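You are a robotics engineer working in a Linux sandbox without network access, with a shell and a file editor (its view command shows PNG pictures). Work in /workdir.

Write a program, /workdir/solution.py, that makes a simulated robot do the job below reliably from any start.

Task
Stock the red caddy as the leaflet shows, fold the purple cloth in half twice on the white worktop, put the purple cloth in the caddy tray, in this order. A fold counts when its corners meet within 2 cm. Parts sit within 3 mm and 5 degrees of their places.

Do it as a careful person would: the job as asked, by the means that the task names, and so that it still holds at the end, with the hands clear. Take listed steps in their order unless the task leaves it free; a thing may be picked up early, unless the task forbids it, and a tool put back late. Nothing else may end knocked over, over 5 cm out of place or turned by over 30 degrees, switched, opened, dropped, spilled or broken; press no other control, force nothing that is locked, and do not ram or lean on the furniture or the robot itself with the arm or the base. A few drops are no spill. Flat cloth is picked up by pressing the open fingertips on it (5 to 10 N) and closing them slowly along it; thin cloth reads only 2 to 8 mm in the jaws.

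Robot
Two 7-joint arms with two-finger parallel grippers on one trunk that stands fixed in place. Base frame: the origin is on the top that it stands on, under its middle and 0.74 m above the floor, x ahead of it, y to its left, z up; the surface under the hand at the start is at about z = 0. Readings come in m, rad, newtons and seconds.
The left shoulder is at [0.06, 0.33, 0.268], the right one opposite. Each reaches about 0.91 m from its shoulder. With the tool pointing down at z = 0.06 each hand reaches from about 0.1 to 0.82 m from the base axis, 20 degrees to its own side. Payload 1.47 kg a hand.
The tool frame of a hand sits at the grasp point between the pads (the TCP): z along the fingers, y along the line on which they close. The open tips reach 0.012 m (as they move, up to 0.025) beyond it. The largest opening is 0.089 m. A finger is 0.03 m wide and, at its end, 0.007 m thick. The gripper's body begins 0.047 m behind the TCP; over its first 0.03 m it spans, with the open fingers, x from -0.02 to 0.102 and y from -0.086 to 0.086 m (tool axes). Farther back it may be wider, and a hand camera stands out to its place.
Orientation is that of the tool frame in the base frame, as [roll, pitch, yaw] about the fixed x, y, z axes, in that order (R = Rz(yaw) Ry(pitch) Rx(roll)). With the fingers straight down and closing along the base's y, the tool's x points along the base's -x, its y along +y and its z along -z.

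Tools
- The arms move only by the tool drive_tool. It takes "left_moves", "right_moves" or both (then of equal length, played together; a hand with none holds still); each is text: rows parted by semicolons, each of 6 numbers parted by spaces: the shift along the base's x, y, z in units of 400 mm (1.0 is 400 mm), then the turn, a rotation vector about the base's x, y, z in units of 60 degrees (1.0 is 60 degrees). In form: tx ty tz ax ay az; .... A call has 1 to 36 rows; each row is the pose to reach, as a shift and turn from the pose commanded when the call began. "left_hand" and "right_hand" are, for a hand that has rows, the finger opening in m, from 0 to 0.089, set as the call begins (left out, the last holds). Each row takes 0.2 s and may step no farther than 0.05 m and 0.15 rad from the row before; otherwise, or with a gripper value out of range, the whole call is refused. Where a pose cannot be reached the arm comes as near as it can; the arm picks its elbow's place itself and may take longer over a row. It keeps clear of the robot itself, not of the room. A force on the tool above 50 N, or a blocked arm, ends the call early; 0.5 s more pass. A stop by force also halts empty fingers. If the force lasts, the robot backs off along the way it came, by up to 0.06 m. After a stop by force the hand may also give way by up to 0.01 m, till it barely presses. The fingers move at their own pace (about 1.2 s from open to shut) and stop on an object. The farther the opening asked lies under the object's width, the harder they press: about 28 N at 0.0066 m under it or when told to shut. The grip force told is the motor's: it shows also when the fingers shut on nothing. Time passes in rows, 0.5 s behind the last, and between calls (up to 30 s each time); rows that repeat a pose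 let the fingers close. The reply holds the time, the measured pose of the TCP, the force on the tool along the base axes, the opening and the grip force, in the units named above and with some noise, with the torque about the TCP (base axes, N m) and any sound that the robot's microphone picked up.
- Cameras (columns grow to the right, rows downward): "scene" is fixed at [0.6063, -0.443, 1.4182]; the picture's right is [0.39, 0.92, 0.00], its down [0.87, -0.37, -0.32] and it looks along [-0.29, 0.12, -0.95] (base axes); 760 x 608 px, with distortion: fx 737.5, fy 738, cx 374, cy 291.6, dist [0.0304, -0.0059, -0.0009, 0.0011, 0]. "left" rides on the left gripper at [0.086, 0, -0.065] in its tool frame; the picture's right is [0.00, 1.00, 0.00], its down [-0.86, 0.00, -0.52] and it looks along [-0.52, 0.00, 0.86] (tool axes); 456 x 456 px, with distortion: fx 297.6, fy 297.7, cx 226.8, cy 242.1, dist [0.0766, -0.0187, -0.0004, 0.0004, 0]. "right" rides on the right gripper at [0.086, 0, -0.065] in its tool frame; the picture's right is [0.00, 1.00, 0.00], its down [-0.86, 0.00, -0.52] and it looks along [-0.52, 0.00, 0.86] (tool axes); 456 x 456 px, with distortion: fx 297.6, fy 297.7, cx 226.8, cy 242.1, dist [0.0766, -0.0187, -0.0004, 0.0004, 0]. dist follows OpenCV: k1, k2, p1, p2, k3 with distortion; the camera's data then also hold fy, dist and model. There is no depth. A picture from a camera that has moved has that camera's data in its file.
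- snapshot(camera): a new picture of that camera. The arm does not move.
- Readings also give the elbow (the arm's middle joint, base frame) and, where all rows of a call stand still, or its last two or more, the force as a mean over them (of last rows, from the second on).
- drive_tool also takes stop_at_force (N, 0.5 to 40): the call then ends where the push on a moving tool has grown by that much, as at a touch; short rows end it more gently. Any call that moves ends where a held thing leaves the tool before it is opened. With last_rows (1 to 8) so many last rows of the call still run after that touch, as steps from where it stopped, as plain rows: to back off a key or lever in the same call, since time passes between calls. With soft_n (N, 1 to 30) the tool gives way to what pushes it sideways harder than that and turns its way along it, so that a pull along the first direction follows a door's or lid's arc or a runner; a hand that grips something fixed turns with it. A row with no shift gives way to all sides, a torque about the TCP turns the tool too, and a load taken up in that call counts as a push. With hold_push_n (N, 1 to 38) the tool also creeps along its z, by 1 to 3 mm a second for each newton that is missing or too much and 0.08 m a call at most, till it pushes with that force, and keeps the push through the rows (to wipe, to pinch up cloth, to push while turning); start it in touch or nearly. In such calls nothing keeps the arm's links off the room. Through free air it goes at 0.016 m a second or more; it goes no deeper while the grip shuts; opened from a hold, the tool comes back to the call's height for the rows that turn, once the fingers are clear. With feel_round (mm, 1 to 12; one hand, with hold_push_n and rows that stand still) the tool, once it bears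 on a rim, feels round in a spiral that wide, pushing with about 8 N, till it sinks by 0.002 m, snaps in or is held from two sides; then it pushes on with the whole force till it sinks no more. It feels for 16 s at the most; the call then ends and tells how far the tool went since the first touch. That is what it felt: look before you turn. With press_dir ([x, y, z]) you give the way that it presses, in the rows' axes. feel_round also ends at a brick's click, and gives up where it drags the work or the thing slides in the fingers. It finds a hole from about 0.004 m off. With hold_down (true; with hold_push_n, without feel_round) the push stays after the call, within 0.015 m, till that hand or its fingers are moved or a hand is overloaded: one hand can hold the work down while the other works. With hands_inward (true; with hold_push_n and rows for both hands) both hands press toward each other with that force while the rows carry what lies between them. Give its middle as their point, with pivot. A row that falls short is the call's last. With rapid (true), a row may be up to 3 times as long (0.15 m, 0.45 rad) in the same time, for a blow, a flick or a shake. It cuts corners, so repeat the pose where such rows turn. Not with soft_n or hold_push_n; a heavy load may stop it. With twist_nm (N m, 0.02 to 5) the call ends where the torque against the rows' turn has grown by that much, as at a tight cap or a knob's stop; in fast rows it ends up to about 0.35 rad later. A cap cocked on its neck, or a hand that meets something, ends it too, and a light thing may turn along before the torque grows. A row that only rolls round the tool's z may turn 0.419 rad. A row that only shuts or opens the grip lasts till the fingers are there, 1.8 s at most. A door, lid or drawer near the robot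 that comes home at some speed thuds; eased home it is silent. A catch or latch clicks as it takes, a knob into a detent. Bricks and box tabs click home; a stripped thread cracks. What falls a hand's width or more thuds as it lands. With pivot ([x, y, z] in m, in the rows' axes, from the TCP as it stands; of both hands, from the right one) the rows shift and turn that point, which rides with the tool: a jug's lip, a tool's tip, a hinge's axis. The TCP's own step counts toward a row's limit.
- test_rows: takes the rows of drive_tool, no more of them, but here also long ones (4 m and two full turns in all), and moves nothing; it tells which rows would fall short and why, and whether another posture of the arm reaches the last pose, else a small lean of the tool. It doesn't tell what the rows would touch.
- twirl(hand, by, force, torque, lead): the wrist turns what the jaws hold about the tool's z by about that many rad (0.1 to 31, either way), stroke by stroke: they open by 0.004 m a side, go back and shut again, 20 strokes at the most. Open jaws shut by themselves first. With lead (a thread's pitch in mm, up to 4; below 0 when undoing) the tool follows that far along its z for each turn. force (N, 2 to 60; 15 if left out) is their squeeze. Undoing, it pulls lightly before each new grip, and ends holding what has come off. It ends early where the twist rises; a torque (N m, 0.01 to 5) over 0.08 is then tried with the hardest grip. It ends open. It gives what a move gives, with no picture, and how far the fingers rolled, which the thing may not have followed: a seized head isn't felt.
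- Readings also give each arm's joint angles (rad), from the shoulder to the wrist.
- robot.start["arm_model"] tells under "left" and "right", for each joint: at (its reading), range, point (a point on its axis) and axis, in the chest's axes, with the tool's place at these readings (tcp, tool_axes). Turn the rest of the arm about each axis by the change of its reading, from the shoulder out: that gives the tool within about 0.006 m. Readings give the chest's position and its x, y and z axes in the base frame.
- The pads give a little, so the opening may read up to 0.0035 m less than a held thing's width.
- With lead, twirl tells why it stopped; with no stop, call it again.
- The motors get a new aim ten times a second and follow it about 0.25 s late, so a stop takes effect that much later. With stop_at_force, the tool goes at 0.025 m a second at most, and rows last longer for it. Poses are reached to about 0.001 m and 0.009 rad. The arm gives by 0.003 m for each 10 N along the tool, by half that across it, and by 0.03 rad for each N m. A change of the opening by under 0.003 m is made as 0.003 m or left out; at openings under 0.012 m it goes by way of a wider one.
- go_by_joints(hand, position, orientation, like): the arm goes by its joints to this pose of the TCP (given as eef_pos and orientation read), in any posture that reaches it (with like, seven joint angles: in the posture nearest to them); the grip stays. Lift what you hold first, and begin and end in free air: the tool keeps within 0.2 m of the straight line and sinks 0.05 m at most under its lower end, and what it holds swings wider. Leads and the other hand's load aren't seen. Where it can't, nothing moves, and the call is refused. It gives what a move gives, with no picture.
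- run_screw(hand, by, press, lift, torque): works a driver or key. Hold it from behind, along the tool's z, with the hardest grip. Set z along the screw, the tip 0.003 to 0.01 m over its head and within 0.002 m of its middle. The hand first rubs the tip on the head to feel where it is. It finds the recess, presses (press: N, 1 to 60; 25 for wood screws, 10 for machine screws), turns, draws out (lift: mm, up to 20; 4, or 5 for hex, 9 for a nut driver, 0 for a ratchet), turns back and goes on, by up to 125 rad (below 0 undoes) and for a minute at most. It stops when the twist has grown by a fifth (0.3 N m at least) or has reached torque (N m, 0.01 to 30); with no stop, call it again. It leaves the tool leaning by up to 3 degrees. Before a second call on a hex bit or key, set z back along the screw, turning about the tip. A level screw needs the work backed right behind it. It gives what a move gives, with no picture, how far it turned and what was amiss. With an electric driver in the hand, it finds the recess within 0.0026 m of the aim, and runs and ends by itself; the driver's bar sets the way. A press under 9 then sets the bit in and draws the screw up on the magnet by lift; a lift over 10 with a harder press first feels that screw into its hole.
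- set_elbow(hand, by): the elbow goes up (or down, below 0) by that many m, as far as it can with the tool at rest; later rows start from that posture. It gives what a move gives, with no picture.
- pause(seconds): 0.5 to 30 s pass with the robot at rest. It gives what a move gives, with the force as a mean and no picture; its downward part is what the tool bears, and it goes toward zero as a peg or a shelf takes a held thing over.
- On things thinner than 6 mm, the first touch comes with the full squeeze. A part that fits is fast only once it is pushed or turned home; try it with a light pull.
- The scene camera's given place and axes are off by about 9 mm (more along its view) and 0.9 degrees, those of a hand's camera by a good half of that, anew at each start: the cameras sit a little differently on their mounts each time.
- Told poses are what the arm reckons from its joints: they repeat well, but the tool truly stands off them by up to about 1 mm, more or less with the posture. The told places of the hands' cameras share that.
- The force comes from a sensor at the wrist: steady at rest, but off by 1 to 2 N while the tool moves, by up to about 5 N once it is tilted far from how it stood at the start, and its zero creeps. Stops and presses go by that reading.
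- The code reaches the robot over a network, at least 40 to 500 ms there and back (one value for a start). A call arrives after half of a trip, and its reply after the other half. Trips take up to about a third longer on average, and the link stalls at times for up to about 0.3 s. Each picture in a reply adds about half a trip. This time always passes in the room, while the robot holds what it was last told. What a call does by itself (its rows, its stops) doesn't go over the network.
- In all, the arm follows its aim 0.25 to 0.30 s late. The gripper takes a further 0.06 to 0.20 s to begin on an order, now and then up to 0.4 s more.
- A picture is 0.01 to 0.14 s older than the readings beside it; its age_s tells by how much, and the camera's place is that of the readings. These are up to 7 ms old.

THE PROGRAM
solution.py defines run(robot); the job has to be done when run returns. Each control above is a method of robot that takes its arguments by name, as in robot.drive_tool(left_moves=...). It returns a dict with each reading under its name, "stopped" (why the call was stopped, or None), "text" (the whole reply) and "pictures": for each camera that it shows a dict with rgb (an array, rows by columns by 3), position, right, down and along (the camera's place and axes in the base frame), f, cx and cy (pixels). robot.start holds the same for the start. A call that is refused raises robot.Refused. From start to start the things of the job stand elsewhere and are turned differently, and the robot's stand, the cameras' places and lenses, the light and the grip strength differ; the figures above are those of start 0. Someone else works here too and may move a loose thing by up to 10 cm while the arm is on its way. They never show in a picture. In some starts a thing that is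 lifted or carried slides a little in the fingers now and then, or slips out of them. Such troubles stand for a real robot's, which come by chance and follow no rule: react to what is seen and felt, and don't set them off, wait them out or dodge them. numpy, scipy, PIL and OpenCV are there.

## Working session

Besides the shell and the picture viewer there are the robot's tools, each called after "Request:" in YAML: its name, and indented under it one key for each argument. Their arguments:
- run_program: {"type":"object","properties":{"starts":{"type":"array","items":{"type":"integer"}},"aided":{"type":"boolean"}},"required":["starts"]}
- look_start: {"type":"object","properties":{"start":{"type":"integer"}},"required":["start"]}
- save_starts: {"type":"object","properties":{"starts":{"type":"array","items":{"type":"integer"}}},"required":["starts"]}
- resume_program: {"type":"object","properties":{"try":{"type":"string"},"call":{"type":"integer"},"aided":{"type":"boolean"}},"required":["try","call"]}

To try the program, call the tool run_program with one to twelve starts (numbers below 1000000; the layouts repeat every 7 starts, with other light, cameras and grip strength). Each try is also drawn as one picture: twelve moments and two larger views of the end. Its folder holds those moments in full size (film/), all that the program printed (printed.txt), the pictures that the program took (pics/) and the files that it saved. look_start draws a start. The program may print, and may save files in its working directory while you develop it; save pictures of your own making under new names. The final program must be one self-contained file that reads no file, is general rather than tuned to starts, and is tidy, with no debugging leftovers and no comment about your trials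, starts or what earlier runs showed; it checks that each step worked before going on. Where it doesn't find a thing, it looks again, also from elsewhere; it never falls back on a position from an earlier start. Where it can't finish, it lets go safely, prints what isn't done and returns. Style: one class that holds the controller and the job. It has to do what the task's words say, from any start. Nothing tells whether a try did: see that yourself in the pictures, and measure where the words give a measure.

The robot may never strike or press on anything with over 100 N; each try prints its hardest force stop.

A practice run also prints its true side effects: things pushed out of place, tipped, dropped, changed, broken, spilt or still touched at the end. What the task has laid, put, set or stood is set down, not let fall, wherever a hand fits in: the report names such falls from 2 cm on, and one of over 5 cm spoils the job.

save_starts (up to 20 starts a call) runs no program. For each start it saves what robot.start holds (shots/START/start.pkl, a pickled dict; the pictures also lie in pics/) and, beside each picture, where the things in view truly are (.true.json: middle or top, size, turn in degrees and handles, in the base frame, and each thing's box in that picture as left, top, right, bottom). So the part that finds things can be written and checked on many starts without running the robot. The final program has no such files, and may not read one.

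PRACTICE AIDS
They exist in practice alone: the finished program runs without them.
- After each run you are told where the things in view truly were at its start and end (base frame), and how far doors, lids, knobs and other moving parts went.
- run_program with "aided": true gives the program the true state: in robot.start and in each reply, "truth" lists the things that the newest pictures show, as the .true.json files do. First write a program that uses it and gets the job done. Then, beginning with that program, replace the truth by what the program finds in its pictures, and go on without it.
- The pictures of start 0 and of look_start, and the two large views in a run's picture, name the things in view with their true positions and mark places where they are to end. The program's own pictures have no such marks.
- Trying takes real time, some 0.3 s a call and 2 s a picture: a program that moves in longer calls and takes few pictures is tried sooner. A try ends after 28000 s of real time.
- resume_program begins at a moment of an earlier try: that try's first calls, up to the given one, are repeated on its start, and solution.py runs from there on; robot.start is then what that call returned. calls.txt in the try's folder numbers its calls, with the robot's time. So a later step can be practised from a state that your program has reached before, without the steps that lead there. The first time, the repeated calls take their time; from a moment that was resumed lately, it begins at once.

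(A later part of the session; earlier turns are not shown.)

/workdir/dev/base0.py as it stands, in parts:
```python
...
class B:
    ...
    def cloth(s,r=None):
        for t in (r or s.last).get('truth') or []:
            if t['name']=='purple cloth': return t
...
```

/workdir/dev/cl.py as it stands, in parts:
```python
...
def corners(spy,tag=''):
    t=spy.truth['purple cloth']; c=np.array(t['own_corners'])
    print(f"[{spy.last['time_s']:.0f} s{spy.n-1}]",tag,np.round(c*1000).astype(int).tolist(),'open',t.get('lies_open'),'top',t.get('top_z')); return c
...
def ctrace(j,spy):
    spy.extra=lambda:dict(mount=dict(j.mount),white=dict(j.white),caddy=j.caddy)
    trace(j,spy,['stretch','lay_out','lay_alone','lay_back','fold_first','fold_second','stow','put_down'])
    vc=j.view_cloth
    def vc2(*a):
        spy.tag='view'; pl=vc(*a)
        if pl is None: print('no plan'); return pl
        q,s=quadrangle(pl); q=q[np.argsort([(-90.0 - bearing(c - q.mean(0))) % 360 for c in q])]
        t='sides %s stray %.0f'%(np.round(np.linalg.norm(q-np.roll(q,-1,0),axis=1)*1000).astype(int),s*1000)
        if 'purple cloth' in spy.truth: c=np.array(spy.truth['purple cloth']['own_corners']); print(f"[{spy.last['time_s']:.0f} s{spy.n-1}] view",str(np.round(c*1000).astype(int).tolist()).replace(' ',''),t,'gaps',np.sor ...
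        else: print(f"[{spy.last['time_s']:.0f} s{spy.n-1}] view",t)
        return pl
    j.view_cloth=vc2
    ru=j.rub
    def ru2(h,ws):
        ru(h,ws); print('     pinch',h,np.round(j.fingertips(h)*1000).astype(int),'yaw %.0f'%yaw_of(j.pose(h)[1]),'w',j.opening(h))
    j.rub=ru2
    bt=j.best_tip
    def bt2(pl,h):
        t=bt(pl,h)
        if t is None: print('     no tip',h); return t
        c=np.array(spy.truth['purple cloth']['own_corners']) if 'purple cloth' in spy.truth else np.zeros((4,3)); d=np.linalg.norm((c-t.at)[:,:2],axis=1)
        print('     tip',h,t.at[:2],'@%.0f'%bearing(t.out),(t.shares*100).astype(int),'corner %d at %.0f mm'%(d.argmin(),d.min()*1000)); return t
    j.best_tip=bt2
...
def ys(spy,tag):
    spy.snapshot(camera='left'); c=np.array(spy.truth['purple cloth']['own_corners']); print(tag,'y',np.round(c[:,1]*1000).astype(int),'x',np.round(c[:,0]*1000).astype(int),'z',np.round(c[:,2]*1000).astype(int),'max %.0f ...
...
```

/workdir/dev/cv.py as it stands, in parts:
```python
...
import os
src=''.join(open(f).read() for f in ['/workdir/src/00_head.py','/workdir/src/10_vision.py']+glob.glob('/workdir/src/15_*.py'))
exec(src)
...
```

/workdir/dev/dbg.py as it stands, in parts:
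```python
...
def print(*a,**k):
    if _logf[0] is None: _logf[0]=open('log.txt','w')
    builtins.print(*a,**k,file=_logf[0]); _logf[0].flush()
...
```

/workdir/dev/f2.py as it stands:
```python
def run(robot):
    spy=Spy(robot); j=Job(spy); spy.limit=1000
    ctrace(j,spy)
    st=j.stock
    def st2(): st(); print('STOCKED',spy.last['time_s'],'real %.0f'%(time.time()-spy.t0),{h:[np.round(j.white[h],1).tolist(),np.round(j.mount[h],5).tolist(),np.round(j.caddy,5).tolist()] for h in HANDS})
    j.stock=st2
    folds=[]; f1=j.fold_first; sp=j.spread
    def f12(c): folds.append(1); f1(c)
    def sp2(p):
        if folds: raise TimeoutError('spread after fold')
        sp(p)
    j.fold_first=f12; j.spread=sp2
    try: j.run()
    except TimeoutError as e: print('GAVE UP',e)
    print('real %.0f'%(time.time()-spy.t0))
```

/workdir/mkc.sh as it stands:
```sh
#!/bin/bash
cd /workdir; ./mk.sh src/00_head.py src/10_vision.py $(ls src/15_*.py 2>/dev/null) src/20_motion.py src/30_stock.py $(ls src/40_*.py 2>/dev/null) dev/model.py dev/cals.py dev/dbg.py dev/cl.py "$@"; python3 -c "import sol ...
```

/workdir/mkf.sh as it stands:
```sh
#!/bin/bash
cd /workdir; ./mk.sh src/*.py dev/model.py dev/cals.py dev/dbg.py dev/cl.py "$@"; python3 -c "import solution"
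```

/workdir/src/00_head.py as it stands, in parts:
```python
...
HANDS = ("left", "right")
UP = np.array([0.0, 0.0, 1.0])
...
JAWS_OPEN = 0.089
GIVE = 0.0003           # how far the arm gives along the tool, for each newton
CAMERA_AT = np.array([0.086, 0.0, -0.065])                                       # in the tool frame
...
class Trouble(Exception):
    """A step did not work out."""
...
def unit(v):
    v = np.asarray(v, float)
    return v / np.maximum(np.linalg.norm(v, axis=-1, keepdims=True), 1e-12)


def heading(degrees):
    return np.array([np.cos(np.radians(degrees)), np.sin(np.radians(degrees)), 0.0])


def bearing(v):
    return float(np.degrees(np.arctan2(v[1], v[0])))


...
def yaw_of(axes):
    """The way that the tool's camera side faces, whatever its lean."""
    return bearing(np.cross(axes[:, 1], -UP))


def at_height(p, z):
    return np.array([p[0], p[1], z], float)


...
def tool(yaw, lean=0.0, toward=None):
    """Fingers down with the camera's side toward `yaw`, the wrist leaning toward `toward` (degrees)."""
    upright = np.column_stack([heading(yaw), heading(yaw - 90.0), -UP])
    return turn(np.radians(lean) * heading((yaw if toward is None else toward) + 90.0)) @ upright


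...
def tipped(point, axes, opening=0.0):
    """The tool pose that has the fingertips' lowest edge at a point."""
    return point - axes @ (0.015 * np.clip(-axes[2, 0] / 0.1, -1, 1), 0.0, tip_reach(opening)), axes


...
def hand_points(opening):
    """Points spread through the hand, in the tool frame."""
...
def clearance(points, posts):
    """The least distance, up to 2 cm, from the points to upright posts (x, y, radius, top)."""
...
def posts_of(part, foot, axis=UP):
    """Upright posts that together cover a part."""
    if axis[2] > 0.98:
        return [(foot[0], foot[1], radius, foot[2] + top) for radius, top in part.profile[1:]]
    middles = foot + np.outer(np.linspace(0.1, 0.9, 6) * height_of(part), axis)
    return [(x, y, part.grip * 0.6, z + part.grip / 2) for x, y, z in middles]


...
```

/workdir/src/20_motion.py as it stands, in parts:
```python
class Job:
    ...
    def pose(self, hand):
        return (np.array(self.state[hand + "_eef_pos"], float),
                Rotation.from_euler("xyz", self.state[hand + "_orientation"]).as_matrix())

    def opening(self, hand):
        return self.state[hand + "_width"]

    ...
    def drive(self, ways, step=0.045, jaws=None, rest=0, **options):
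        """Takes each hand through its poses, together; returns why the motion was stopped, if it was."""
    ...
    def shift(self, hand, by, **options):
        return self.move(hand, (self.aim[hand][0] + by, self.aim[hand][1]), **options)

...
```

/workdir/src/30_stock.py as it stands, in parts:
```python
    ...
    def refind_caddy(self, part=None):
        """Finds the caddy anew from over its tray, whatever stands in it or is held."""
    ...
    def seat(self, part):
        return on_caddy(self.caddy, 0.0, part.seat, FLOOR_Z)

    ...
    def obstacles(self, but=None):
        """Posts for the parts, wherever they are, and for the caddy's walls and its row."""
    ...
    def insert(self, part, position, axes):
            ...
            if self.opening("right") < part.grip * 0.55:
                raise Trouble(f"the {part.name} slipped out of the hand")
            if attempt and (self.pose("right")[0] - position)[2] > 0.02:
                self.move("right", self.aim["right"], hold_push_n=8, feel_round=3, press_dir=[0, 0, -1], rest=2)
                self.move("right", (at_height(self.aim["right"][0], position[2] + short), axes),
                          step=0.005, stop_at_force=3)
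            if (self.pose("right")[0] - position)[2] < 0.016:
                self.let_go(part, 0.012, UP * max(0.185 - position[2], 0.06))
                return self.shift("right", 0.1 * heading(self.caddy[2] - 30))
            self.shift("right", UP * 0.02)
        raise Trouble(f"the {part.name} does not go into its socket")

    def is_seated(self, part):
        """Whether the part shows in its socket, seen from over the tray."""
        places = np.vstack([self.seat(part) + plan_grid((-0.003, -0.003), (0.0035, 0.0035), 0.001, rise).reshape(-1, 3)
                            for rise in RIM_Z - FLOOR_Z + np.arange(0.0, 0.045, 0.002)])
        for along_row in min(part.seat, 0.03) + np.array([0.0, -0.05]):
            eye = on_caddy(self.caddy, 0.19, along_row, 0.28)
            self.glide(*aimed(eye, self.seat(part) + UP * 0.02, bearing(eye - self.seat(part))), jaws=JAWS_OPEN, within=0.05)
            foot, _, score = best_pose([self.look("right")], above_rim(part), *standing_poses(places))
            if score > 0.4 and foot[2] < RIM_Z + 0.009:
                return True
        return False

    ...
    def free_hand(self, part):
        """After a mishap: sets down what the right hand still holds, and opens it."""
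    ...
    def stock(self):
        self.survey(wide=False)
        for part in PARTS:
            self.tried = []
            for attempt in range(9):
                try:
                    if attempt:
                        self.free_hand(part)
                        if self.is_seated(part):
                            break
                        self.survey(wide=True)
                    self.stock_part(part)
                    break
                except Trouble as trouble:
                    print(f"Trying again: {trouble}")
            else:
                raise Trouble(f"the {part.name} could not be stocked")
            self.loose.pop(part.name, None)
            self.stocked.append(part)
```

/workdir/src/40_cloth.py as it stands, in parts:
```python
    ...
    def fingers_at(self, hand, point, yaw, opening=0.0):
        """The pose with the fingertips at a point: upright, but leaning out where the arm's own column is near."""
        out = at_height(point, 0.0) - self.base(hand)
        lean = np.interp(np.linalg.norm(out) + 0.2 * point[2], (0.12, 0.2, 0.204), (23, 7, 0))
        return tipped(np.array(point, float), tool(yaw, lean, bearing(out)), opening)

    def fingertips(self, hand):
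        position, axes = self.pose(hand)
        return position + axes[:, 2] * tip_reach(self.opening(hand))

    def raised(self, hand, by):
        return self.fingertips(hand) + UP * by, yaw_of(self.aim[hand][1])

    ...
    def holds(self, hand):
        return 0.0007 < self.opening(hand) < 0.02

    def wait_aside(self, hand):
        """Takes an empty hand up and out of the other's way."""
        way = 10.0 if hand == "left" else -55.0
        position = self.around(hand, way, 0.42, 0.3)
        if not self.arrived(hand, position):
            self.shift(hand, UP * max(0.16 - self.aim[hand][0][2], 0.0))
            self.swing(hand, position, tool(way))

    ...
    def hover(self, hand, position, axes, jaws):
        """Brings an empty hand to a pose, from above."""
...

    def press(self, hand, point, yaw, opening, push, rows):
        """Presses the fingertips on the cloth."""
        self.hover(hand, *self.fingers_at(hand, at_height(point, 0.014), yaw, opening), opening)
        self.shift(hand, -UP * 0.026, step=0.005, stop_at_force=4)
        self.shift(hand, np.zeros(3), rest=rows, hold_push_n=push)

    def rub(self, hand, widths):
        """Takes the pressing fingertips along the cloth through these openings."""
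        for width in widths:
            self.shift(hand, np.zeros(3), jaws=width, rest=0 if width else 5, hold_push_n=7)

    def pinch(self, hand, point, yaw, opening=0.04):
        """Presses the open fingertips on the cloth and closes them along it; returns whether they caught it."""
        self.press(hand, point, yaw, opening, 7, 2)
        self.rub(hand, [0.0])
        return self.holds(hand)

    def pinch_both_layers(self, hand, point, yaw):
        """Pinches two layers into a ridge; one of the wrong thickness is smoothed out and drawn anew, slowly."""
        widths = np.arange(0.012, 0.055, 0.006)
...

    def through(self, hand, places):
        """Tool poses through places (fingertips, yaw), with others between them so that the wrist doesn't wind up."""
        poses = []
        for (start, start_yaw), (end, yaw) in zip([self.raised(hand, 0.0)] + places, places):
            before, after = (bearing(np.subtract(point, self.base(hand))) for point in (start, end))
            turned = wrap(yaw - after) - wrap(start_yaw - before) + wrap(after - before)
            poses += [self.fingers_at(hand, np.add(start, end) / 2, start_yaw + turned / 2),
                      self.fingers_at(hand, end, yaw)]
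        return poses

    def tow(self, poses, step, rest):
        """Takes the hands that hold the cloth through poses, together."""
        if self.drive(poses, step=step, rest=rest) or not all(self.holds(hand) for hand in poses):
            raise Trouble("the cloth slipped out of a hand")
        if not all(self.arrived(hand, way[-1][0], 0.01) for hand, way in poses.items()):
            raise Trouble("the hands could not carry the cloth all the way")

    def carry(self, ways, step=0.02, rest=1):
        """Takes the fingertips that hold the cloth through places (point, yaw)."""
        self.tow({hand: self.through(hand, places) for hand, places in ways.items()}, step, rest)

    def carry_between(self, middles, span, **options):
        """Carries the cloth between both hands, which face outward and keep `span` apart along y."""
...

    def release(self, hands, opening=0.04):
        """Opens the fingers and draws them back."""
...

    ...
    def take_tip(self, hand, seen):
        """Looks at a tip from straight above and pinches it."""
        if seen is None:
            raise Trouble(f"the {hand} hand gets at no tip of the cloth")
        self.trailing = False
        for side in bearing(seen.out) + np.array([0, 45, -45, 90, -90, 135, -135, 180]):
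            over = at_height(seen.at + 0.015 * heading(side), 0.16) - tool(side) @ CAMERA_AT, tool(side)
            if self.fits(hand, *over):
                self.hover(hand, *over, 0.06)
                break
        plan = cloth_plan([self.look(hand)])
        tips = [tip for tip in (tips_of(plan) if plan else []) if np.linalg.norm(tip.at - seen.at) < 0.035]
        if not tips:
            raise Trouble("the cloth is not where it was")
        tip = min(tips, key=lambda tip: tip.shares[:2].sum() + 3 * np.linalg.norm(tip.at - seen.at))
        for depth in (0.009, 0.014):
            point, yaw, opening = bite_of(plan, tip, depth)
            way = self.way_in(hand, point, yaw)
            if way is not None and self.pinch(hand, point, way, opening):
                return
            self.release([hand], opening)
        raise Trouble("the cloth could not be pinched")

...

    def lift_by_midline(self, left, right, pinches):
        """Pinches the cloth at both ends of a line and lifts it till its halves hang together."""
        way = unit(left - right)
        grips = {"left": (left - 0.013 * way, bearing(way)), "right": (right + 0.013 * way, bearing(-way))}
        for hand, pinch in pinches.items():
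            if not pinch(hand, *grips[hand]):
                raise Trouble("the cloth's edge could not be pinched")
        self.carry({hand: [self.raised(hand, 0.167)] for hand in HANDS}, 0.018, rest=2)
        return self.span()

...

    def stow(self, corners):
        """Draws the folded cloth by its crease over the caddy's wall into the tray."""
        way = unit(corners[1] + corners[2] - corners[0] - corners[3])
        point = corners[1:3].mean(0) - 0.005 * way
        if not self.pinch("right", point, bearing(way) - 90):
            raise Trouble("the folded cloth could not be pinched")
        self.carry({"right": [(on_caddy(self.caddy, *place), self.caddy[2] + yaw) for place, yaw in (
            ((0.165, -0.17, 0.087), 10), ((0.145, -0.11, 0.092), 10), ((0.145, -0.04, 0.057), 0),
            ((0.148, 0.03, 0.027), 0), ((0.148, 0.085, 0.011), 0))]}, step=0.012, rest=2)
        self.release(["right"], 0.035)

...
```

```bash
cd /workdir && python3 - <<'EOF'
import re
p='src/30_stock.py'; s=open(p).read()
s=s.replace('''                return self.shift("right", 0.1 * heading(self.caddy[2] - 30))
''','''                return self.leave_row(part)
''')
s=s.replace('''    def is_seated(self, part):''','''    def leave_row(self, part):
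        """Takes the open hand from over a socket toward the tray, by the way that has the most room."""
        position, axes = self.pose("right")
        points = position + hand_points(self.opening("right"))[::3] @ axes.T
        posts = self.obstacles() + posts_of(part, self.seat(part))
        ways = [0.1 * heading(self.caddy[2] + aside) for aside in (-30, -15, 0, 15)]
        self.shift("right", max(ways, key=lambda way: min(
            clearance(points + share * way, posts) for share in np.linspace(0.1, 1.0, 10))))

    def is_seated(self, part):''')
s=s.replace('''                        self.free_hand(part)
                        if self.is_seated(part):''','''                        self.free_hand(part)
                        self.refind_caddy()
                        if self.is_seated(part):''')
open(p,'w').write(s)

p='src/40_cloth.py'; s=open(p).read()
a=s.index('    def press(self'); b=s.index('    def through(self')
s=s[:a]+'''    def press(self, hand, point, yaw, opening, push, rows):
        """Presses the fingertips on the cloth."""
        self.hover(hand, *self.fingers_at(hand, at_height(point, 0.014), yaw, opening), opening)
        self.shift(hand, -UP * 0.026, step=0.005, stop_at_force=4)
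        self.shift(hand, np.zeros(3), rest=rows, hold_push_n=push)

    def pinch(self, grips, openings=(0.04,)):
        """Presses the open fingertips on the cloth at (point, yaw) and closes them along it, through these openings.

        Returns whether every hand caught it.
        """
        for hand, (point, yaw) in grips.items():
            self.press(hand, point, yaw, openings[0], PUSH, 3)
        for width in (*openings[1:], 0.0):
            self.drive({hand: [self.aim[hand]] for hand in grips}, jaws=dict.fromkeys(grips, width),
                       rest=0 if width else 5, hold_push_n=PUSH)
        return all(self.holds(hand) for hand in grips)

'''+s[b:]
s=s.replace('self.pinch(hand, point, way, opening):','self.pinch({hand: (point, way)}, [opening]):')
s=s.replace('self.pinch("right", point, bearing(way) - 90)','self.pinch({"right": (point, bearing(way) - 90)})')
a=s.index('    def lift_by_midline'); b=s.index('    def stow(self')
s=s[:a]+'''    def lift_by_midline(self, left, right, turns, openings):
        """Pinches the cloth at both ends of a line, the hands in these turns, and lifts it till its halves hang together."""
        way = unit(left - right)
        grips = {"left": (left - 0.013 * way, bearing(way)), "right": (right + 0.013 * way, bearing(-way))}
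        for hands in turns:
            if not self.pinch({hand: grips[hand] for hand in hands}, openings):
                raise Trouble("the cloth's edge could not be pinched")
        self.carry({hand: [self.raised(hand, 0.166)] for hand in HANDS}, 0.018, rest=2)
        return self.span()

    def fold_first(self, corners):
        """Lifts the spread cloth by its middle and draws it back onto the worktop over the edge."""
        half = np.linalg.norm(corners[1] - corners[0]) / 2 + 0.002
        span = self.lift_by_midline(corners[1] + half * unit(corners[2] - corners[1]),
                                    corners[0] + half * unit(corners[3] - corners[0]), [["right"], ["left"]], [0.04])
        self.carry_between([(0.435, -0.235, 0.167), (0.435, -0.235, 0.097)], span, rest=2)
        self.carry_between([(0.39, -0.235, 0.057), (0.33, -0.235, 0.022), (0.25, -0.235, 0.005)],
                           span, step=0.012, rest=2)
        self.release(HANDS)

    def fold_second(self, corners):
        """Lifts the strip by its middle and lays it down toward the caddy.

        Both hands close at once and slowly, so that both layers rise into one ridge. The left hand, which has the
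        open edges, leans and runs ahead, so that it draws their corners even.
        """
        self.wait_aside("right")
        span = self.lift_by_midline(corners[2:].mean(0), corners[:2].mean(0), [HANDS], SLOWLY)
        poses = {hand: [] for hand in HANDS}
        for x, y, z, lean, ahead in LANDING:
            point = np.array([x, y, z])
            poses["left"].append(tipped(point, tool(0, lean, 90)))
            poses["right"].append(self.fingers_at("right", point - span * heading(ahead), 180))
        self.tow({hand: way[:1] for hand, way in poses.items()}, 0.02, 4)
        self.tow({hand: way[1:] for hand, way in poses.items()}, 0.012, 2)
        self.release(HANDS, 0.022)

'''+s[b:]
open(p,'w').write(s)
p='src/00_head.py'; s=open(p).read()
s=s.replace('''GIVE = 0.0003 ''','''PUSH = 6.5              # how hard the fingertips press on cloth
SLOWLY = (0.04, 0.036, 0.031, 0.025, 0.019, 0.012)
LANDING = ((0.382, -0.36, 0.16, 30, 0), (0.382, -0.33, 0.12, 32, 0), (0.38, -0.28, 0.075, 35, 0),
           (0.375, -0.24, 0.042, 35, 1), (0.371, -0.21, 0.024, 35, 2.3), (0.366, -0.175, 0.012, 35, 4))
GIVE = 0.0003 ''')
open(p,'w').write(s)

p='dev/cl.py'; s=open(p).read()
a=s.index('    ru=j.rub'); b=s.index('    bt=j.best_tip')
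s=s[:a]+'''    ru=j.pinch
    def ru2(g,*a):
        r=ru(g,*a); print('     pinch',*['%s %s yaw %.0f w %.1f'%(h,np.round(j.fingertips(h)*1000).astype(int),yaw_of(j.pose(h)[1]),j.opening(h)*1000) for h in g]); return r
    j.pinch=ru2
    f2=j.fold_second
    def f22(c):
        tw=j.tow
        def tw2(*a): tw(*a); ys(spy,'     tow w %.1f %.1f'%(j.opening('left')*1000,j.opening('right')*1000))
        j.tow=tw2
        try: f2(c)
        finally: j.tow=tw
    j.fold_second=f22
'''+s[b:]
open(p,'w').write(s)
EOF
cat > dev/f3.py <<'EOF'
import os,re
def landing(lean,ahead):
    return ((0.382, -0.36, 0.16, 30, 0), (0.382, -0.33, 0.12, 30+(lean-30)*0.42, 0), (0.38, -0.28, 0.075, lean, 0),
           (0.375, -0.24, 0.042, lean, ahead*0.27), (0.371, -0.21, 0.024, lean, ahead*0.57), (0.366, -0.175, 0.012, lean, ahead))
_run=run
def run(robot):
    global SLOWLY,LANDING
    m=re.search(r'start(\d+)',os.getcwd()); n=int(m.group(1)) if m else int(robot.start['left_eef_pos'][0]*1e4)
    SLOWLY=[(0.04, 0.036, 0.031, 0.025, 0.019, 0.012),(0.037,0.033,0.029,0.024,0.018,0.012)][n%2]
    la=[(35,4),(42,4),(35,7.5)][n//2%3]; LANDING=landing(*la)
    print('PARAM',os.getcwd()[-20:],SLOWLY[0],la)
    _run(robot)
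EOF
sed -i 's/spy.limit=1000/spy.limit=1500/' dev/f2.py; ./mkf.sh dev/f2.py dev/f3.py
```

```text
(no output)
```

Request:
run_program:
  starts: [61,68,69,70,71,72,73,74]
  aided: true

```text
start 61: the program ran to its end; ended at 506 s after 236 calls; force stops 0; side effects: none; picture: runs/070_start61/film.png
truly, at the start (base frame, m): cleaner can middle [0.207, -0.451, 0.067], turned 92.0 degrees; dye can middle [0.094, -0.624, 0.067], turned 150.0 degrees; developer can middle [0.216, -0.559, 0.067], turned 142.0 degrees; pocket lamp middle [0.242, -0.643, 0.052], turned 64.0 degrees; marking crayon middle [0.339, -0.518, 0.043], turned 58.0 degrees; purple cloth middle [0.227, -0.266, 0.019], its own corners [[0.198, -0.319, 0.001], [0.143, -0.22, 0.001], [0.334, -0.243, 0.001], [0.223, -0.389, 0.002]], 28% lying open; caddy tray top [0.255, 0.095, 0.004], turned 90.0 degrees; clipboard middle [-0.148, -0.73, 0.009], turned 94.0 degrees; red caddy middle [0.217, 0.095, 0.021], turned 90.0 degrees
truly, at the end (base frame, m): cleaner can middle [0.107, -0.003, 0.071], turned 144.0 degrees; dye can middle [0.108, 0.057, 0.071], turned -43.0 degrees; developer can middle [0.108, 0.156, 0.071], turned -78.0 degrees; pocket lamp middle [0.108, 0.108, 0.056], turned -152.0 degrees; marking crayon middle [0.108, 0.205, 0.047], turned 14.0 degrees; purple cloth middle [0.292, -0.253, 0.011], its own corners [[0.349, -0.315, 0.001], [0.303, -0.264, 0.002], [0.38, -0.247, 0.001], [0.384, -0.316, 0.001]], 27% lying open; white worktop top [0.044, -0.24, 0.0], turned 90.0 degrees; caddy tray top [0.255, 0.095, 0.004], turned 90.0 degrees; red caddy middle [0.217, 0.095, 0.021], turned 90.0 degrees

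start 68: the program ran to its end; ended at 529 s after 289 calls; force stops 0; side effects: none; picture: runs/070_start68/film.png
truly, at the start (base frame, m): cleaner can middle [0.207, -0.451, 0.067], turned 92.0 degrees; dye can middle [0.094, -0.624, 0.067], turned 150.0 degrees; developer can middle [0.216, -0.559, 0.067], turned 143.0 degrees; pocket lamp middle [0.243, -0.643, 0.052], turned 64.0 degrees; marking crayon middle [0.339, -0.518, 0.043], turned 58.0 degrees; purple cloth middle [0.227, -0.266, 0.019], its own corners [[0.198, -0.319, 0.001], [0.143, -0.22, 0.001], [0.334, -0.242, 0.001], [0.223, -0.389, 0.002]], 28% lying open; caddy tray top [0.254, 0.095, 0.004], turned 90.0 degrees; clipboard middle [-0.148, -0.73, 0.009], turned 94.0 degrees; red caddy middle [0.217, 0.095, 0.021], turned 90.0 degrees
truly, at the end (base frame, m): cleaner can middle [0.107, -0.004, 0.071], turned 149.0 degrees; dye can middle [0.109, 0.058, 0.071], turned -43.0 degrees; developer can middle [0.109, 0.156, 0.071], turned -78.0 degrees; pocket lamp middle [0.108, 0.108, 0.056], turned -153.0 degrees; marking crayon middle [0.108, 0.204, 0.047], turned -29.0 degrees; purple cloth middle [0.259, 0.112, 0.007], its own corners [[0.336, 0.034, 0.012], [0.331, 0.036, 0.005], [0.336, 0.043, 0.005], [0.336, 0.035, 0.014]], 26% lying open; white worktop top [0.044, -0.24, 0.0], turned 90.0 degrees; caddy tray top [0.255, 0.095, 0.004], turned 90.0 degrees; red caddy middle [0.217, 0.095, 0.021], turned 90.0 degrees

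start 69: the program ran to its end; ended at 515 s after 239 calls; force stops 0; side effects: none; picture: runs/070_start69/film.png
truly, at the start (base frame, m): cleaner can middle [0.228, -0.463, 0.067], turned 131.0 degrees; dye can middle [0.075, -0.676, 0.067], turned 136.0 degrees; developer can middle [0.033, -0.518, 0.067], turned 167.0 degrees; pocket lamp middle [0.115, -0.518, 0.052], turned 96.0 degrees; marking crayon middle [0.355, -0.521, 0.043], turned 116.0 degrees; purple cloth middle [0.227, -0.266, 0.019], its own corners [[0.198, -0.319, 0.001], [0.143, -0.22, 0.001], [0.334, -0.243, 0.001], [0.223, -0.389, 0.002]], 28% lying open; caddy tray top [0.255, 0.095, 0.004], turned 90.0 degrees; clipboard middle [-0.148, -0.73, 0.009], turned 94.0 degrees; red caddy middle [0.217, 0.095, 0.021], turned 90.0 degrees
truly, at the end (base frame, m): cleaner can middle [0.107, -0.002, 0.071], turned -173.0 degrees; dye can middle [0.108, 0.057, 0.071], turned -53.0 degrees; developer can middle [0.107, 0.157, 0.071], turned -35.0 degrees; pocket lamp middle [0.108, 0.108, 0.056], turned -107.0 degrees; marking crayon middle [0.108, 0.204, 0.047], turned 68.0 degrees; purple cloth middle [0.288, -0.255, 0.009], its own corners [[0.34, -0.339, 0.001], [0.299, -0.285, 0.001], [0.381, -0.284, 0.013], [0.385, -0.308, 0.001]], 29% lying open; white worktop top [0.044, -0.24, 0.0], turned 90.0 degrees; caddy tray top [0.255, 0.095, 0.004], turned 90.0 degrees; red caddy middle [0.217, 0.095, 0.021], turned 90.0 degrees

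start 70: the program ran to its end; ended at 756 s after 395 calls; force stops 0; side effects: none; picture: runs/070_start70/film.png
truly, at the start (base frame, m): cleaner can middle [0.195, -0.527, 0.067], turned 83.0 degrees; dye can middle [0.066, -0.681, 0.067], turned 103.0 degrees; developer can middle [0.158, -0.412, 0.067], turned 142.0 degrees; pocket lamp middle [0.325, -0.622, 0.052], turned 75.0 degrees; marking crayon middle [0.267, -0.491, 0.043], turned 96.0 degrees; purple cloth middle [0.227, -0.266, 0.019], its own corners [[0.198, -0.319, 0.001], [0.143, -0.22, 0.001], [0.334, -0.242, 0.001], [0.223, -0.389, 0.002]], 28% lying open; caddy tray top [0.254, 0.095, 0.004], turned 90.0 degrees; clipboard middle [-0.148, -0.73, 0.009], turned 94.0 degrees; red caddy middle [0.217, 0.095, 0.021], turned 90.0 degrees
truly, at the end (base frame, m): cleaner can middle [0.108, -0.003, 0.071], turned 93.0 degrees; dye can middle [0.11, 0.059, 0.071], turned -83.0 degrees; developer can middle [0.108, 0.157, 0.071], turned -112.0 degrees; pocket lamp middle [0.107, 0.108, 0.056], turned -153.0 degrees; marking crayon middle [0.109, 0.205, 0.047], turned -60.0 degrees; purple cloth middle [0.311, -0.246, 0.004], its own corners [[0.397, -0.316, 0.008], [0.388, -0.315, 0.001], [0.392, -0.308, 0.001], [0.404, -0.3, 0.006]], 27% lying open; white worktop top [0.044, -0.24, 0.0], turned 90.0 degrees; caddy tray top [0.255, 0.095, 0.004], turned 90.0 degrees; red caddy middle [0.217, 0.095, 0.021], turned 90.0 degrees

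start 71: the program ran to its end; ended at 454 s after 237 calls; force stops 0; side effects: none; picture: runs/070_start71/film.png
truly, at the start (base frame, m): cleaner can middle [0.162, -0.429, 0.067], turned 122.0 degrees; dye can middle [0.072, -0.643, 0.067], turned 143.0 degrees; developer can middle [-0.009, -0.491, 0.067], turned 146.0 degrees; pocket lamp middle [0.207, -0.605, 0.052], turned 119.0 degrees; marking crayon middle [0.259, -0.405, 0.043], turned 79.0 degrees; purple cloth middle [0.227, -0.266, 0.019], its own corners [[0.198, -0.319, 0.001], [0.143, -0.22, 0.001], [0.334, -0.243, 0.001], [0.223, -0.389, 0.002]], 28% lying open; white worktop top [0.044, -0.24, 0.0], turned 90.0 degrees; caddy tray top [0.255, 0.095, 0.004], turned 90.0 degrees; clipboard middle [-0.148, -0.73, 0.009], turned 94.0 degrees; red caddy middle [0.217, 0.095, 0.021], turned 90.0 degrees
truly, at the end (base frame, m): cleaner can middle [0.107, -0.003, 0.071], turned 174.0 degrees; dye can middle [0.108, 0.057, 0.071], turned -45.0 degrees; developer can middle [0.107, 0.156, 0.071], turned -69.0 degrees; pocket lamp middle [0.108, 0.108, 0.056], turned -96.0 degrees; marking crayon middle [0.107, 0.204, 0.047], turned 24.0 degrees; purple cloth middle [0.294, -0.258, 0.013], its own corners [[0.335, -0.313, 0.001], [0.322, -0.301, 0.006], [0.375, -0.304, 0.023], [0.392, -0.309, 0.01]], 26% lying open; white worktop top [0.044, -0.24, 0.0], turned 90.0 degrees; caddy tray top [0.255, 0.095, 0.004], turned 90.0 degrees; red caddy middle [0.217, 0.095, 0.021], turned 90.0 degrees

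start 72: the program ran to its end; ended at 480 s after 249 calls; force stops 0; side effects: none; picture: runs/070_start72/film.png
truly, at the start (base frame, m): cleaner can middle [0.177, -0.435, 0.067], turned 121.0 degrees; dye can middle [0.082, -0.662, 0.067], turned 121.0 degrees; developer can middle [0.086, -0.477, 0.067], turned 155.0 degrees; pocket lamp middle [0.163, -0.543, 0.052], turned 89.0 degrees; marking crayon middle [0.228, -0.609, 0.043], turned 125.0 degrees; purple cloth middle [0.227, -0.266, 0.019], its own corners [[0.198, -0.319, 0.001], [0.143, -0.22, 0.001], [0.334, -0.242, 0.001], [0.223, -0.389, 0.002]], 28% lying open; white worktop top [0.044, -0.24, 0.0], turned 90.0 degrees; caddy tray top [0.254, 0.095, 0.004], turned 90.0 degrees; clipboard middle [-0.148, -0.73, 0.009], turned 94.0 degrees; red caddy middle [0.217, 0.095, 0.021], turned 90.0 degrees
truly, at the end (base frame, m): cleaner can middle [0.108, -0.002, 0.071], turned 160.0 degrees; dye can middle [0.108, 0.058, 0.071], turned -68.0 degrees; developer can middle [0.108, 0.156, 0.071], turned -64.0 degrees; pocket lamp middle [0.107, 0.108, 0.056], turned -123.0 degrees; marking crayon middle [0.108, 0.204, 0.047], turned 107.0 degrees; purple cloth middle [0.255, 0.106, 0.007], its own corners [[0.331, 0.026, 0.012], [0.327, 0.029, 0.005], [0.331, 0.035, 0.005], [0.329, 0.03, 0.013]], 26% lying open; white worktop top [0.044, -0.24, 0.0], turned 90.0 degrees; caddy tray top [0.254, 0.095, 0.004], turned 90.0 degrees; red caddy middle [0.217, 0.095, 0.021], turned 90.0 degrees

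start 73: the program ran to its end; ended at 490 s after 278 calls; force stops 0; side effects: none; picture: runs/070_start73/film.png
truly, at the start (base frame, m): cleaner can middle [0.204, -0.557, 0.067], turned 148.0 degrees; dye can middle [0.108, -0.674, 0.067], turned 88.0 degrees; developer can middle [0.174, -0.39, 0.067], turned 120.0 degrees; pocket lamp middle [0.205, -0.682, 0.052], turned 96.0 degrees; marking crayon middle [0.367, -0.449, 0.043], turned 64.0 degrees; purple cloth middle [0.227, -0.266, 0.019], its own corners [[0.198, -0.319, 0.001], [0.143, -0.22, 0.001], [0.334, -0.242, 0.001], [0.223, -0.389, 0.002]], 28% lying open; white worktop top [0.044, -0.24, 0.0], turned 90.0 degrees; caddy tray top [0.254, 0.095, 0.004], turned 90.0 degrees; clipboard middle [-0.148, -0.73, 0.009], turned 94.0 degrees; red caddy middle [0.217, 0.095, 0.021], turned 90.0 degrees
truly, at the end (base frame, m): cleaner can middle [0.107, -0.004, 0.071], turned -136.0 degrees; dye can middle [0.108, 0.057, 0.071], turned -68.0 degrees; developer can middle [0.108, 0.157, 0.071], turned -150.0 degrees; pocket lamp middle [0.108, 0.107, 0.056], turned -105.0 degrees; marking crayon middle [0.107, 0.205, 0.047], turned 0.0 degrees; purple cloth middle [0.292, -0.255, 0.01], its own corners [[0.334, -0.337, 0.001], [0.323, -0.315, 0.001], [0.376, -0.313, 0.002], [0.385, -0.315, 0.001]], 27% lying open; white worktop top [0.044, -0.24, 0.0], turned 90.0 degrees; red caddy middle [0.217, 0.095, 0.021], turned 90.0 degrees

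start 74: the program ran to its end; ended at 1011 s after 508 calls; force stops 0; side effects: wiping cloth is still touched; picture: runs/070_start74/film.png
truly, at the start (base frame, m): cleaner can middle [0.342, -0.459, 0.067], turned 99.0 degrees; dye can middle [0.081, -0.7, 0.067], turned 114.0 degrees; developer can middle [0.011, -0.541, 0.067], turned 148.0 degrees; pocket lamp middle [0.145, -0.571, 0.052], turned 84.0 degrees; marking crayon middle [0.195, -0.607, 0.043], turned 69.0 degrees; purple cloth middle [0.227, -0.266, 0.019], its own corners [[0.198, -0.319, 0.001], [0.143, -0.22, 0.001], [0.334, -0.242, 0.001], [0.223, -0.389, 0.002]], 28% lying open; white worktop top [0.044, -0.24, 0.0], turned 90.0 degrees; caddy tray top [0.254, 0.095, 0.004], turned 90.0 degrees; red caddy middle [0.217, 0.095, 0.021], turned 90.0 degrees; clipboard middle [-0.148, -0.73, 0.009], turned 94.0 degrees
truly, at the end (base frame, m): cleaner can middle [0.108, -0.003, 0.071], turned 137.0 degrees; dye can middle [0.108, 0.059, 0.071], turned -76.0 degrees; developer can middle [0.108, 0.156, 0.071], turned -19.0 degrees; pocket lamp middle [0.108, 0.107, 0.056], turned -127.0 degrees; marking crayon middle [0.108, 0.205, 0.047], turned 33.0 degrees; purple cloth middle [0.341, -0.218, 0.02], its own corners [[0.289, -0.315, 0.027], [0.349, -0.127, 0.001], [0.309, -0.162, 0.004], [0.357, -0.164, 0.001]], 18% lying open; white worktop top [0.044, -0.24, 0.0], turned 90.0 degrees; caddy tray top [0.254, 0.095, 0.004], turned 90.0 degrees; red caddy middle [0.217, 0.095, 0.021], turned 90.0 degrees
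```

```bash
cd /workdir; for d in runs/070_*; do echo "== $d"; grep -e PARAM -e Trying -e SHORT -e GAVE -e Giving -e Done $d/log.txt | cut -c1-140 | head -6; awk '/fold_first/{f=1} f' $d/log.txt | grep -v -e "-> None" -e "tip " | cut -c1-170 | head -9; done
```

```text
== runs/070_start61
PARAM dir/runs/070_start61 0.037 (35, 4)
GAVE UP spread after fold
[440 s36] view [[393,-395,2],[399,-84,5],[401,-77,6],[395,-391,2]] sides [314 158 315 158] stray 4 gaps [  4   7 318]
     pinch left [ 388 -237    2] yaw -2 w 3.5 right [ 256 -231    2] yaw 178 w 3.8
     tow w 2.9 3.8 y [-250 -203 -229 -240] x [366 339 395 394] z [ 1  4 21 20] max 68
     tow w 2.9 3.8 y [-310 -292 -330 -370] x [351 311 388 392] z [ 1  6 14 15] max 113
     tow w 2.9 3.8 y [-313 -264 -247 -315] x [347 303 380 382] z [1 1 1 1] max 94
[505 s40] view [[349,-315,1],[303,-264,2],[380,-247,1],[384,-316,1]] sides [168 158 152 187] stray 13 gaps [35 69 96]
GAVE UP spread after fold
real 781
== runs/070_start68
PARAM dir/runs/070_start68 0.04 (42, 4)
Trying again: stopped in row 11 (right hand): the held thing left the tool; the commanded pose is now the measured one
Done: the caddy is stocked, and the folded cloth lies in its tray.
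[449 s49] view [[391,-395,2],[398,-82,5],[399,-79,7],[394,-391,3]] sides [312 158 314 158] stray 4 gaps [  4   5 316]
     pinch left [ 388 -237    3] yaw -2 w 4.9 right [ 255 -230    2] yaw 178 w 4.9
     tow w 4.9 4.9 y [-245 -234 -231 -246] x [396 392 394 397] z [17 21 23 20] max 16
     tow w 4.6 4.9 y [-370 -359 -357 -370] x [387 384 387 393] z [ 7 11 13 15] max 15
     tow w 4.6 5.3 y [-321 -319 -309 -318] x [387 381 386 388] z [7 1 1 9] max 13
[503 s53] view [[387,-322,7],[381,-319,1],[386,-309,1],[388,-319,9]] sides [161 158 163 161] stray 3 gaps [ 4  9 14]
     pinch right [ 300 -170    4] yaw 4 w 4.6
[529 s54] view [[336,34,12],[331,36,5],[336,43,5],[336,35,14]] sides [161 159 163 158] stray 5 gaps [ 2  9 12]
Done: the caddy is stocked, and the folded cloth lies in its tray.
== runs/070_start69
PARAM dir/runs/070_start69 0.037 (42, 4)
GAVE UP spread after fold
[448 s36] view [[394,-393,1],[399,-84,6],[401,-78,9],[395,-387,3]] sides [315 158 312 157] stray 3 gaps [  6   7 315]
     pinch left [ 388 -237    2] yaw -1 w 3.0 right [ 256 -230    2] yaw 179 w 3.7
     tow w 3.0 3.7 y [-240 -194 -225 -237] x [358 323 389 390] z [ 1  6 19 22] max 81
     tow w 3.0 3.7 y [-331 -302 -337 -368] x [355 305 382 389] z [ 2  7 12 18] max 107
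     tow w 3.0 3.7 y [-339 -285 -284 -309] x [339 299 381 384] z [ 1  1 13  1] max 88
[515 s40] view [[340,-339,1],[299,-285,1],[381,-284,13],[385,-308,1]] sides [162 157 183 189] stray 28 gaps [27 55 89]
GAVE UP spread after fold
real 738
== runs/070_start70
PARAM dir/runs/070_start70 0.04 (35, 7.5)
Trying again: the cleaner can does not go into its socket
Trying again: stopped in row 10 (right hand): the held thing left the tool; the commanded pose is now the measured one
Trying again: stopped in row 5 (right hand): the held thing left the tool; the commanded pose is now the measured one
GAVE UP spread after fold
[692 s81] view [[394,-389,1],[399,-78,5],[401,-72,6],[395,-385,3]] sides [313 155 317 159] stray 3 gaps [  5   6 317]
     pinch left [ 389 -235    2] yaw -2 w 4.4 right [ 258 -228    2] yaw 178 w 3.9
     tow w 4.4 3.9 y [-243 -232 -232 -244] x [398 392 396 408] z [19 23 25 35] max 23
     tow w 3.9 3.9 y [-365 -356 -355 -370] x [391 384 387 405] z [10 13 14 31] max 31
     tow w 3.9 3.9 y [-316 -315 -307 -299] x [397 388 392 404] z [8 1 1 5] max 23
[755 s85] view [[397,-316,8],[388,-315,1],[392,-308,1],[404,-300,6]] sides [161 156 167 169] stray 9 gaps [ 8 11 22]
GAVE UP spread after fold
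real 1004
== runs/070_start71
PARAM dir/runs/070_start71 0.037 (35, 7.5)
GAVE UP spread after fold
[395 s36] view [[393,-394,1],[399,-82,5],[401,-77,6],[395,-387,3]] sides [315 156 314 160] stray 4 gaps [  5   8 317]
     pinch left [ 389 -237    3] yaw -1 w 2.7 right [ 257 -230    2] yaw 178 w 3.4
     tow w 2.7 3.4 y [-253 -214 -236 -239] x [349 350 391 395] z [ 1  4 22 25] max 56
     tow w 2.7 3.4 y [-306 -300 -348 -371] x [341 327 380 390] z [ 1  7 13 20] max 96
     tow w 2.7 3.4 y [-313 -301 -301 -306] x [335 323 374 392] z [ 1  5 25 12] max 70
[454 s40] view [[335,-313,1],[322,-301,6],[375,-304,23],[392,-309,10]] sides [167 155 159 182] stray 16 gaps [18 22 71]
GAVE UP spread after fold
real 657
== runs/070_start72
PARAM dir/runs/070_start72 0.04 (35, 4)
Done: the caddy is stocked, and the folded cloth lies in its tray.
[392 s36] view [[392,-394,1],[399,-83,5],[402,-79,7],[395,-387,3]] sides [313 157 315 158] stray 3 gaps [  5   8 315]
     pinch left [ 389 -237    2] yaw -2 w 4.6 right [ 257 -230    2] yaw 178 w 5.3
     tow w 4.6 5.3 y [-242 -231 -228 -243] x [397 393 396 397] z [16 21 22 22] max 15
     tow w 4.6 5.3 y [-368 -357 -354 -367] x [392 387 389 395] z [ 9 13 13 18] max 15
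     tow w 4.6 5.3 y [-321 -316 -309 -315] x [389 383 388 389] z [7 1 1 9] max 13
[454 s40] view [[389,-321,7],[383,-316,1],[388,-309,1],[389,-316,9]] sides [160 156 163 159] stray 4 gaps [ 5  9 13]
     pinch right [ 301 -171    4] yaw 4 w 4.6
[480 s41] view [[331,26,12],[327,29,5],[331,35,5],[329,30,13]] sides [161 158 163 158] stray 3 gaps [ 5  7 11]
Done: the caddy is stocked, and the folded cloth lies in its tray.
== runs/070_start73
PARAM dir/runs/070_start73 0.037 (35, 4)
Trying again: stopped in row 19 (right hand): the held thing left the tool; the commanded pose is now the measured one
GAVE UP spread after fold
[432 s49] view [[390,-396,2],[397,-84,6],[398,-79,7],[393,-390,3]] sides [312 157 317 159] stray 3 gaps [  5   7 317]
     pinch left [ 387 -239    3] yaw -2 w 4.0 right [ 255 -231    2] yaw 178 w 4.0
     tow w 2.9 4.0 y [-244 -218 -232 -249] x [359 353 391 394] z [ 1  2 22 21] max 55
     tow w 2.9 4.0 y [-337 -325 -355 -374] x [345 332 382 391] z [ 1  7 12 16] max 77
     tow w 2.9 4.0 y [-337 -315 -313 -315] x [334 323 376 385] z [1 1 4 3] max 62
[490 s53] view [[334,-337,1],[323,-315,1],[376,-313,2],[385,-315,1]] sides [159 155 173 184] stray 14 gaps [ 9 25 62]
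GAVE UP spread after fold
real 740
== runs/070_start74
PARAM dir/runs/070_start74 0.04 (42, 4)
Trying again: stopped in row 16 (right hand): the held thing left the tool; the commanded pose is now the measured one
Trying again: stopped in row 6 (right hand): the held thing left the tool; the commanded pose is now the measured one
Trying again: the crayon was not between the fingers
  [509.8]  drive_tool right [0.1117 0.2056 0.1445] w 0.0237 F [0.4, 0.5, -0.3] q [ 1.15  0.34  0.36  1.87 -0.14  0.97 -2.82] SHORT 
Trying again: the crayon did not get over its socket
```

```bash
cd /workdir && sed -n '4,200p' runs/070_start74/log.txt | grep -v -e "-> None" | sed -e 's/STOCKED \(.*\) {.left.*/STOCKED \1/' | cut -c1-190 | head -70
```

```text
  [314.0]  drive_tool right [0.2251 0.1095 0.2405] w 0.0 F [0.7, 0.4, 0.2] q [-1.03  0.12  2.31  2.12 -0.2   1.02  0.84]  stopped in row 6 (right hand): the held thing left the tool; the com
  [314.0] SOUND heard: thud
Trying again: stopped in row 6 (right hand): the held thing left the tool; the commanded pose is now the measured one
Trying again: the crayon was not between the fingers
  [509.8]  drive_tool right [0.1117 0.2056 0.1445] w 0.0237 F [0.4, 0.5, -0.3] q [ 1.15  0.34  0.36  1.87 -0.14  0.97 -2.82] SHORT 
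      ['right hand out of reach, approached as far as the arm can: row 5 (row 5: the arm would meet the other arm; short by 0.003 m and 0.0 rad)']
Trying again: the crayon did not get over its socket
  [512.6]  drive_tool right [0.112  0.2056 0.1444] w 0.0237 F [0.3, 0.5, -0.4] q [ 1.15  0.34  0.36  1.87 -0.14  0.97 -2.83] SHORT 
      ['right hand out of reach, approached as far as the arm can: row 1 (row 1: the arm would meet the other arm; short by 0.024 m and 0.0 rad)']
  [517.3]  drive_tool right [0.1113 0.205  0.1452] w 0.0536 F [0.1, 0.5, -0.1] q [ 1.14  0.34  0.37  1.87 -0.14  0.97 -2.82] SHORT 
      ['right hand out of reach, approached as far as the arm can: row 2 (row 2: the arm would meet the other arm; short by 0.02 m and 0.0 rad)']
  [518.3]  drive_tool right [0.1113 0.205  0.145 ] w 0.0536 F [0.3, 0.4, -0.3] q [ 1.14  0.34  0.37  1.87 -0.14  0.97 -2.82] SHORT 
      ['right hand out of reach, approached as far as the arm can: row 1 (row 1: the arm would meet the other arm; short by 0.037 m and 0.0 rad)']
STOCKED 529.4 real 519
[538 s80] view [[198,-319,1],[143,-220,1],[334,-242,1],[223,-389,2]] sides [117 206 227 180] stray 24 gaps [ 74 113 192]
     tip left [ 0.333 -0.242] @-54 [32 22 30] corner 2 at 1 mm
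     pinch left [ 345 -238    0] yaw -13 w 1.5
[566 s82] view [[194,-317,1],[144,-236,1],[332,-122,48],[334,-392,2]] sides [112 239 311 232] stray 27 gaps [ 95 159 274]
     tip right [ 0.333 -0.392] @-64 [35 28 27] corner 3 at 1 mm
     pinch right [ 325 -375    1] yaw -61 w 2.4
[599 s83] stretch  -> 0.2830
  [609.9] lay_out drive_tool left [ 0.4658 -0.0824  0.0342] w 0.0 F [-0.2, 0.1, 0.1] q [ 1.03  0.63 -0.27  1.78  0.24  0.76  2.2 ]  stopped in row 10 (left hand): the held thing left the too
  [609.9] lay_out drive_tool right [ 0.4671 -0.3661  0.0365] w 0.0028 F [-0.1, 0.6, -0.2] q [-0.2   0.17  0.11  2.47 -0.03  0.5   1.51]  stopped in row 10 (left hand): the held thing left th
[610] lay_out TROUBLE the cloth slipped out of a hand
Trying again: the cloth slipped out of a hand
[644 s87] view [[371,-365,1],[243,-207,1],[321,-345,1],[302,-591,1]] sides [460 246 204 158] stray 25 gaps [ 54 159 389]
     tip left [ 0.234 -0.215] @147 [41 38 35] corner 1 at 12 mm
     pinch left [ 257 -224    1] yaw -71 w 1.5
[676 s89] view [[372,-337,1],[328,-122,53],[331,-291,1],[263,-510,1]] sides [473 191 200 212] stray 26 gaps [ 62 177 397]
     tip right [ 0.388 -0.42 ] @-26 [45 42 40] corner 0 at 85 mm
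     pinch right [ 372 -404    2] yaw -19 w 2.4
[707 s90] stretch  -> 0.2890
[715 s92] lay_out  -> False
[732 s93] view [[242,-215,1],[194,-119,34],[224,-354,12],[196,-344,8]] sides [319 189 209 149] stray 31 gaps [ 30 112 238]
     tip right [ 0.264 -0.246] @-9 [48 50 52] corner 0 at 38 mm
Trying again: the cloth could not be pinched
[778 s95] view [[264,-201,3],[296,-308,1],[325,-153,8],[322,-57,1]] sides [227 130 220 139] stray 20 gaps [ 78  96 252]
     tip left [ 0.261 -0.084] @113 [38 33 32] corner 3 at 67 mm
     pinch left [ 271 -103    5] yaw -63 w 7.1
[810 s97] view [[295,-156,4],[290,-300,1],[369,-139,8],[380,-63,1]] sides [143 167 183 171] stray 24 gaps [ 76  77 254]
     tip right [ 0.291 -0.312] @-136 [29 28 25] corner 1 at 12 mm
     pinch right [ 304 -297    1] yaw -135 w 2.4
[840 s98] stretch  -> 0.2118
[840 s98] lay_out  -> False
[857 s99] view [[299,-196,3],[187,-318,6],[184,-131,2],[142,-72,1]] sides [169 186 208 149] stray 31 gaps [ 72 132 250]
     no tip right
Trying again: the right hand gets at no tip of the cloth
[891 s100] view [[311,-154,4],[332,-232,4],[286,-316,1],[337,-285,15]] sides [269 159 183 122] stray 25 gaps [ 54  61 164]
     tip left [ 0.312 -0.156] @127 [32 29 26] corner 0 at 2 mm
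     pinch left [ 326 -172    1] yaw -51 w 2.8
[926 s102] view [[330,-122,65],[333,-226,4],[288,-311,1],[340,-278,18]] sides [ 76 274 144 198] stray 17 gaps [ 54  64 204]
     tip right [ 0.277 -0.335] @-178 [40 35 32] corner 2 at 26 mm
     pinch right [ 304 -327    6] yaw -52 w 6.9
[964 s103] stretch  -> 0.2533
[971 s105] lay_out  -> False
[989 s106] view [[194,-116,45],[206,-264,1],[190,-330,42],[155,-323,2]] sides [360 107 232 101] stray 22 gaps [ 54  78 215]
     no tip right
Trying again: the right hand gets at no tip of the cloth
GAVE UP dev limit
real 1516
```

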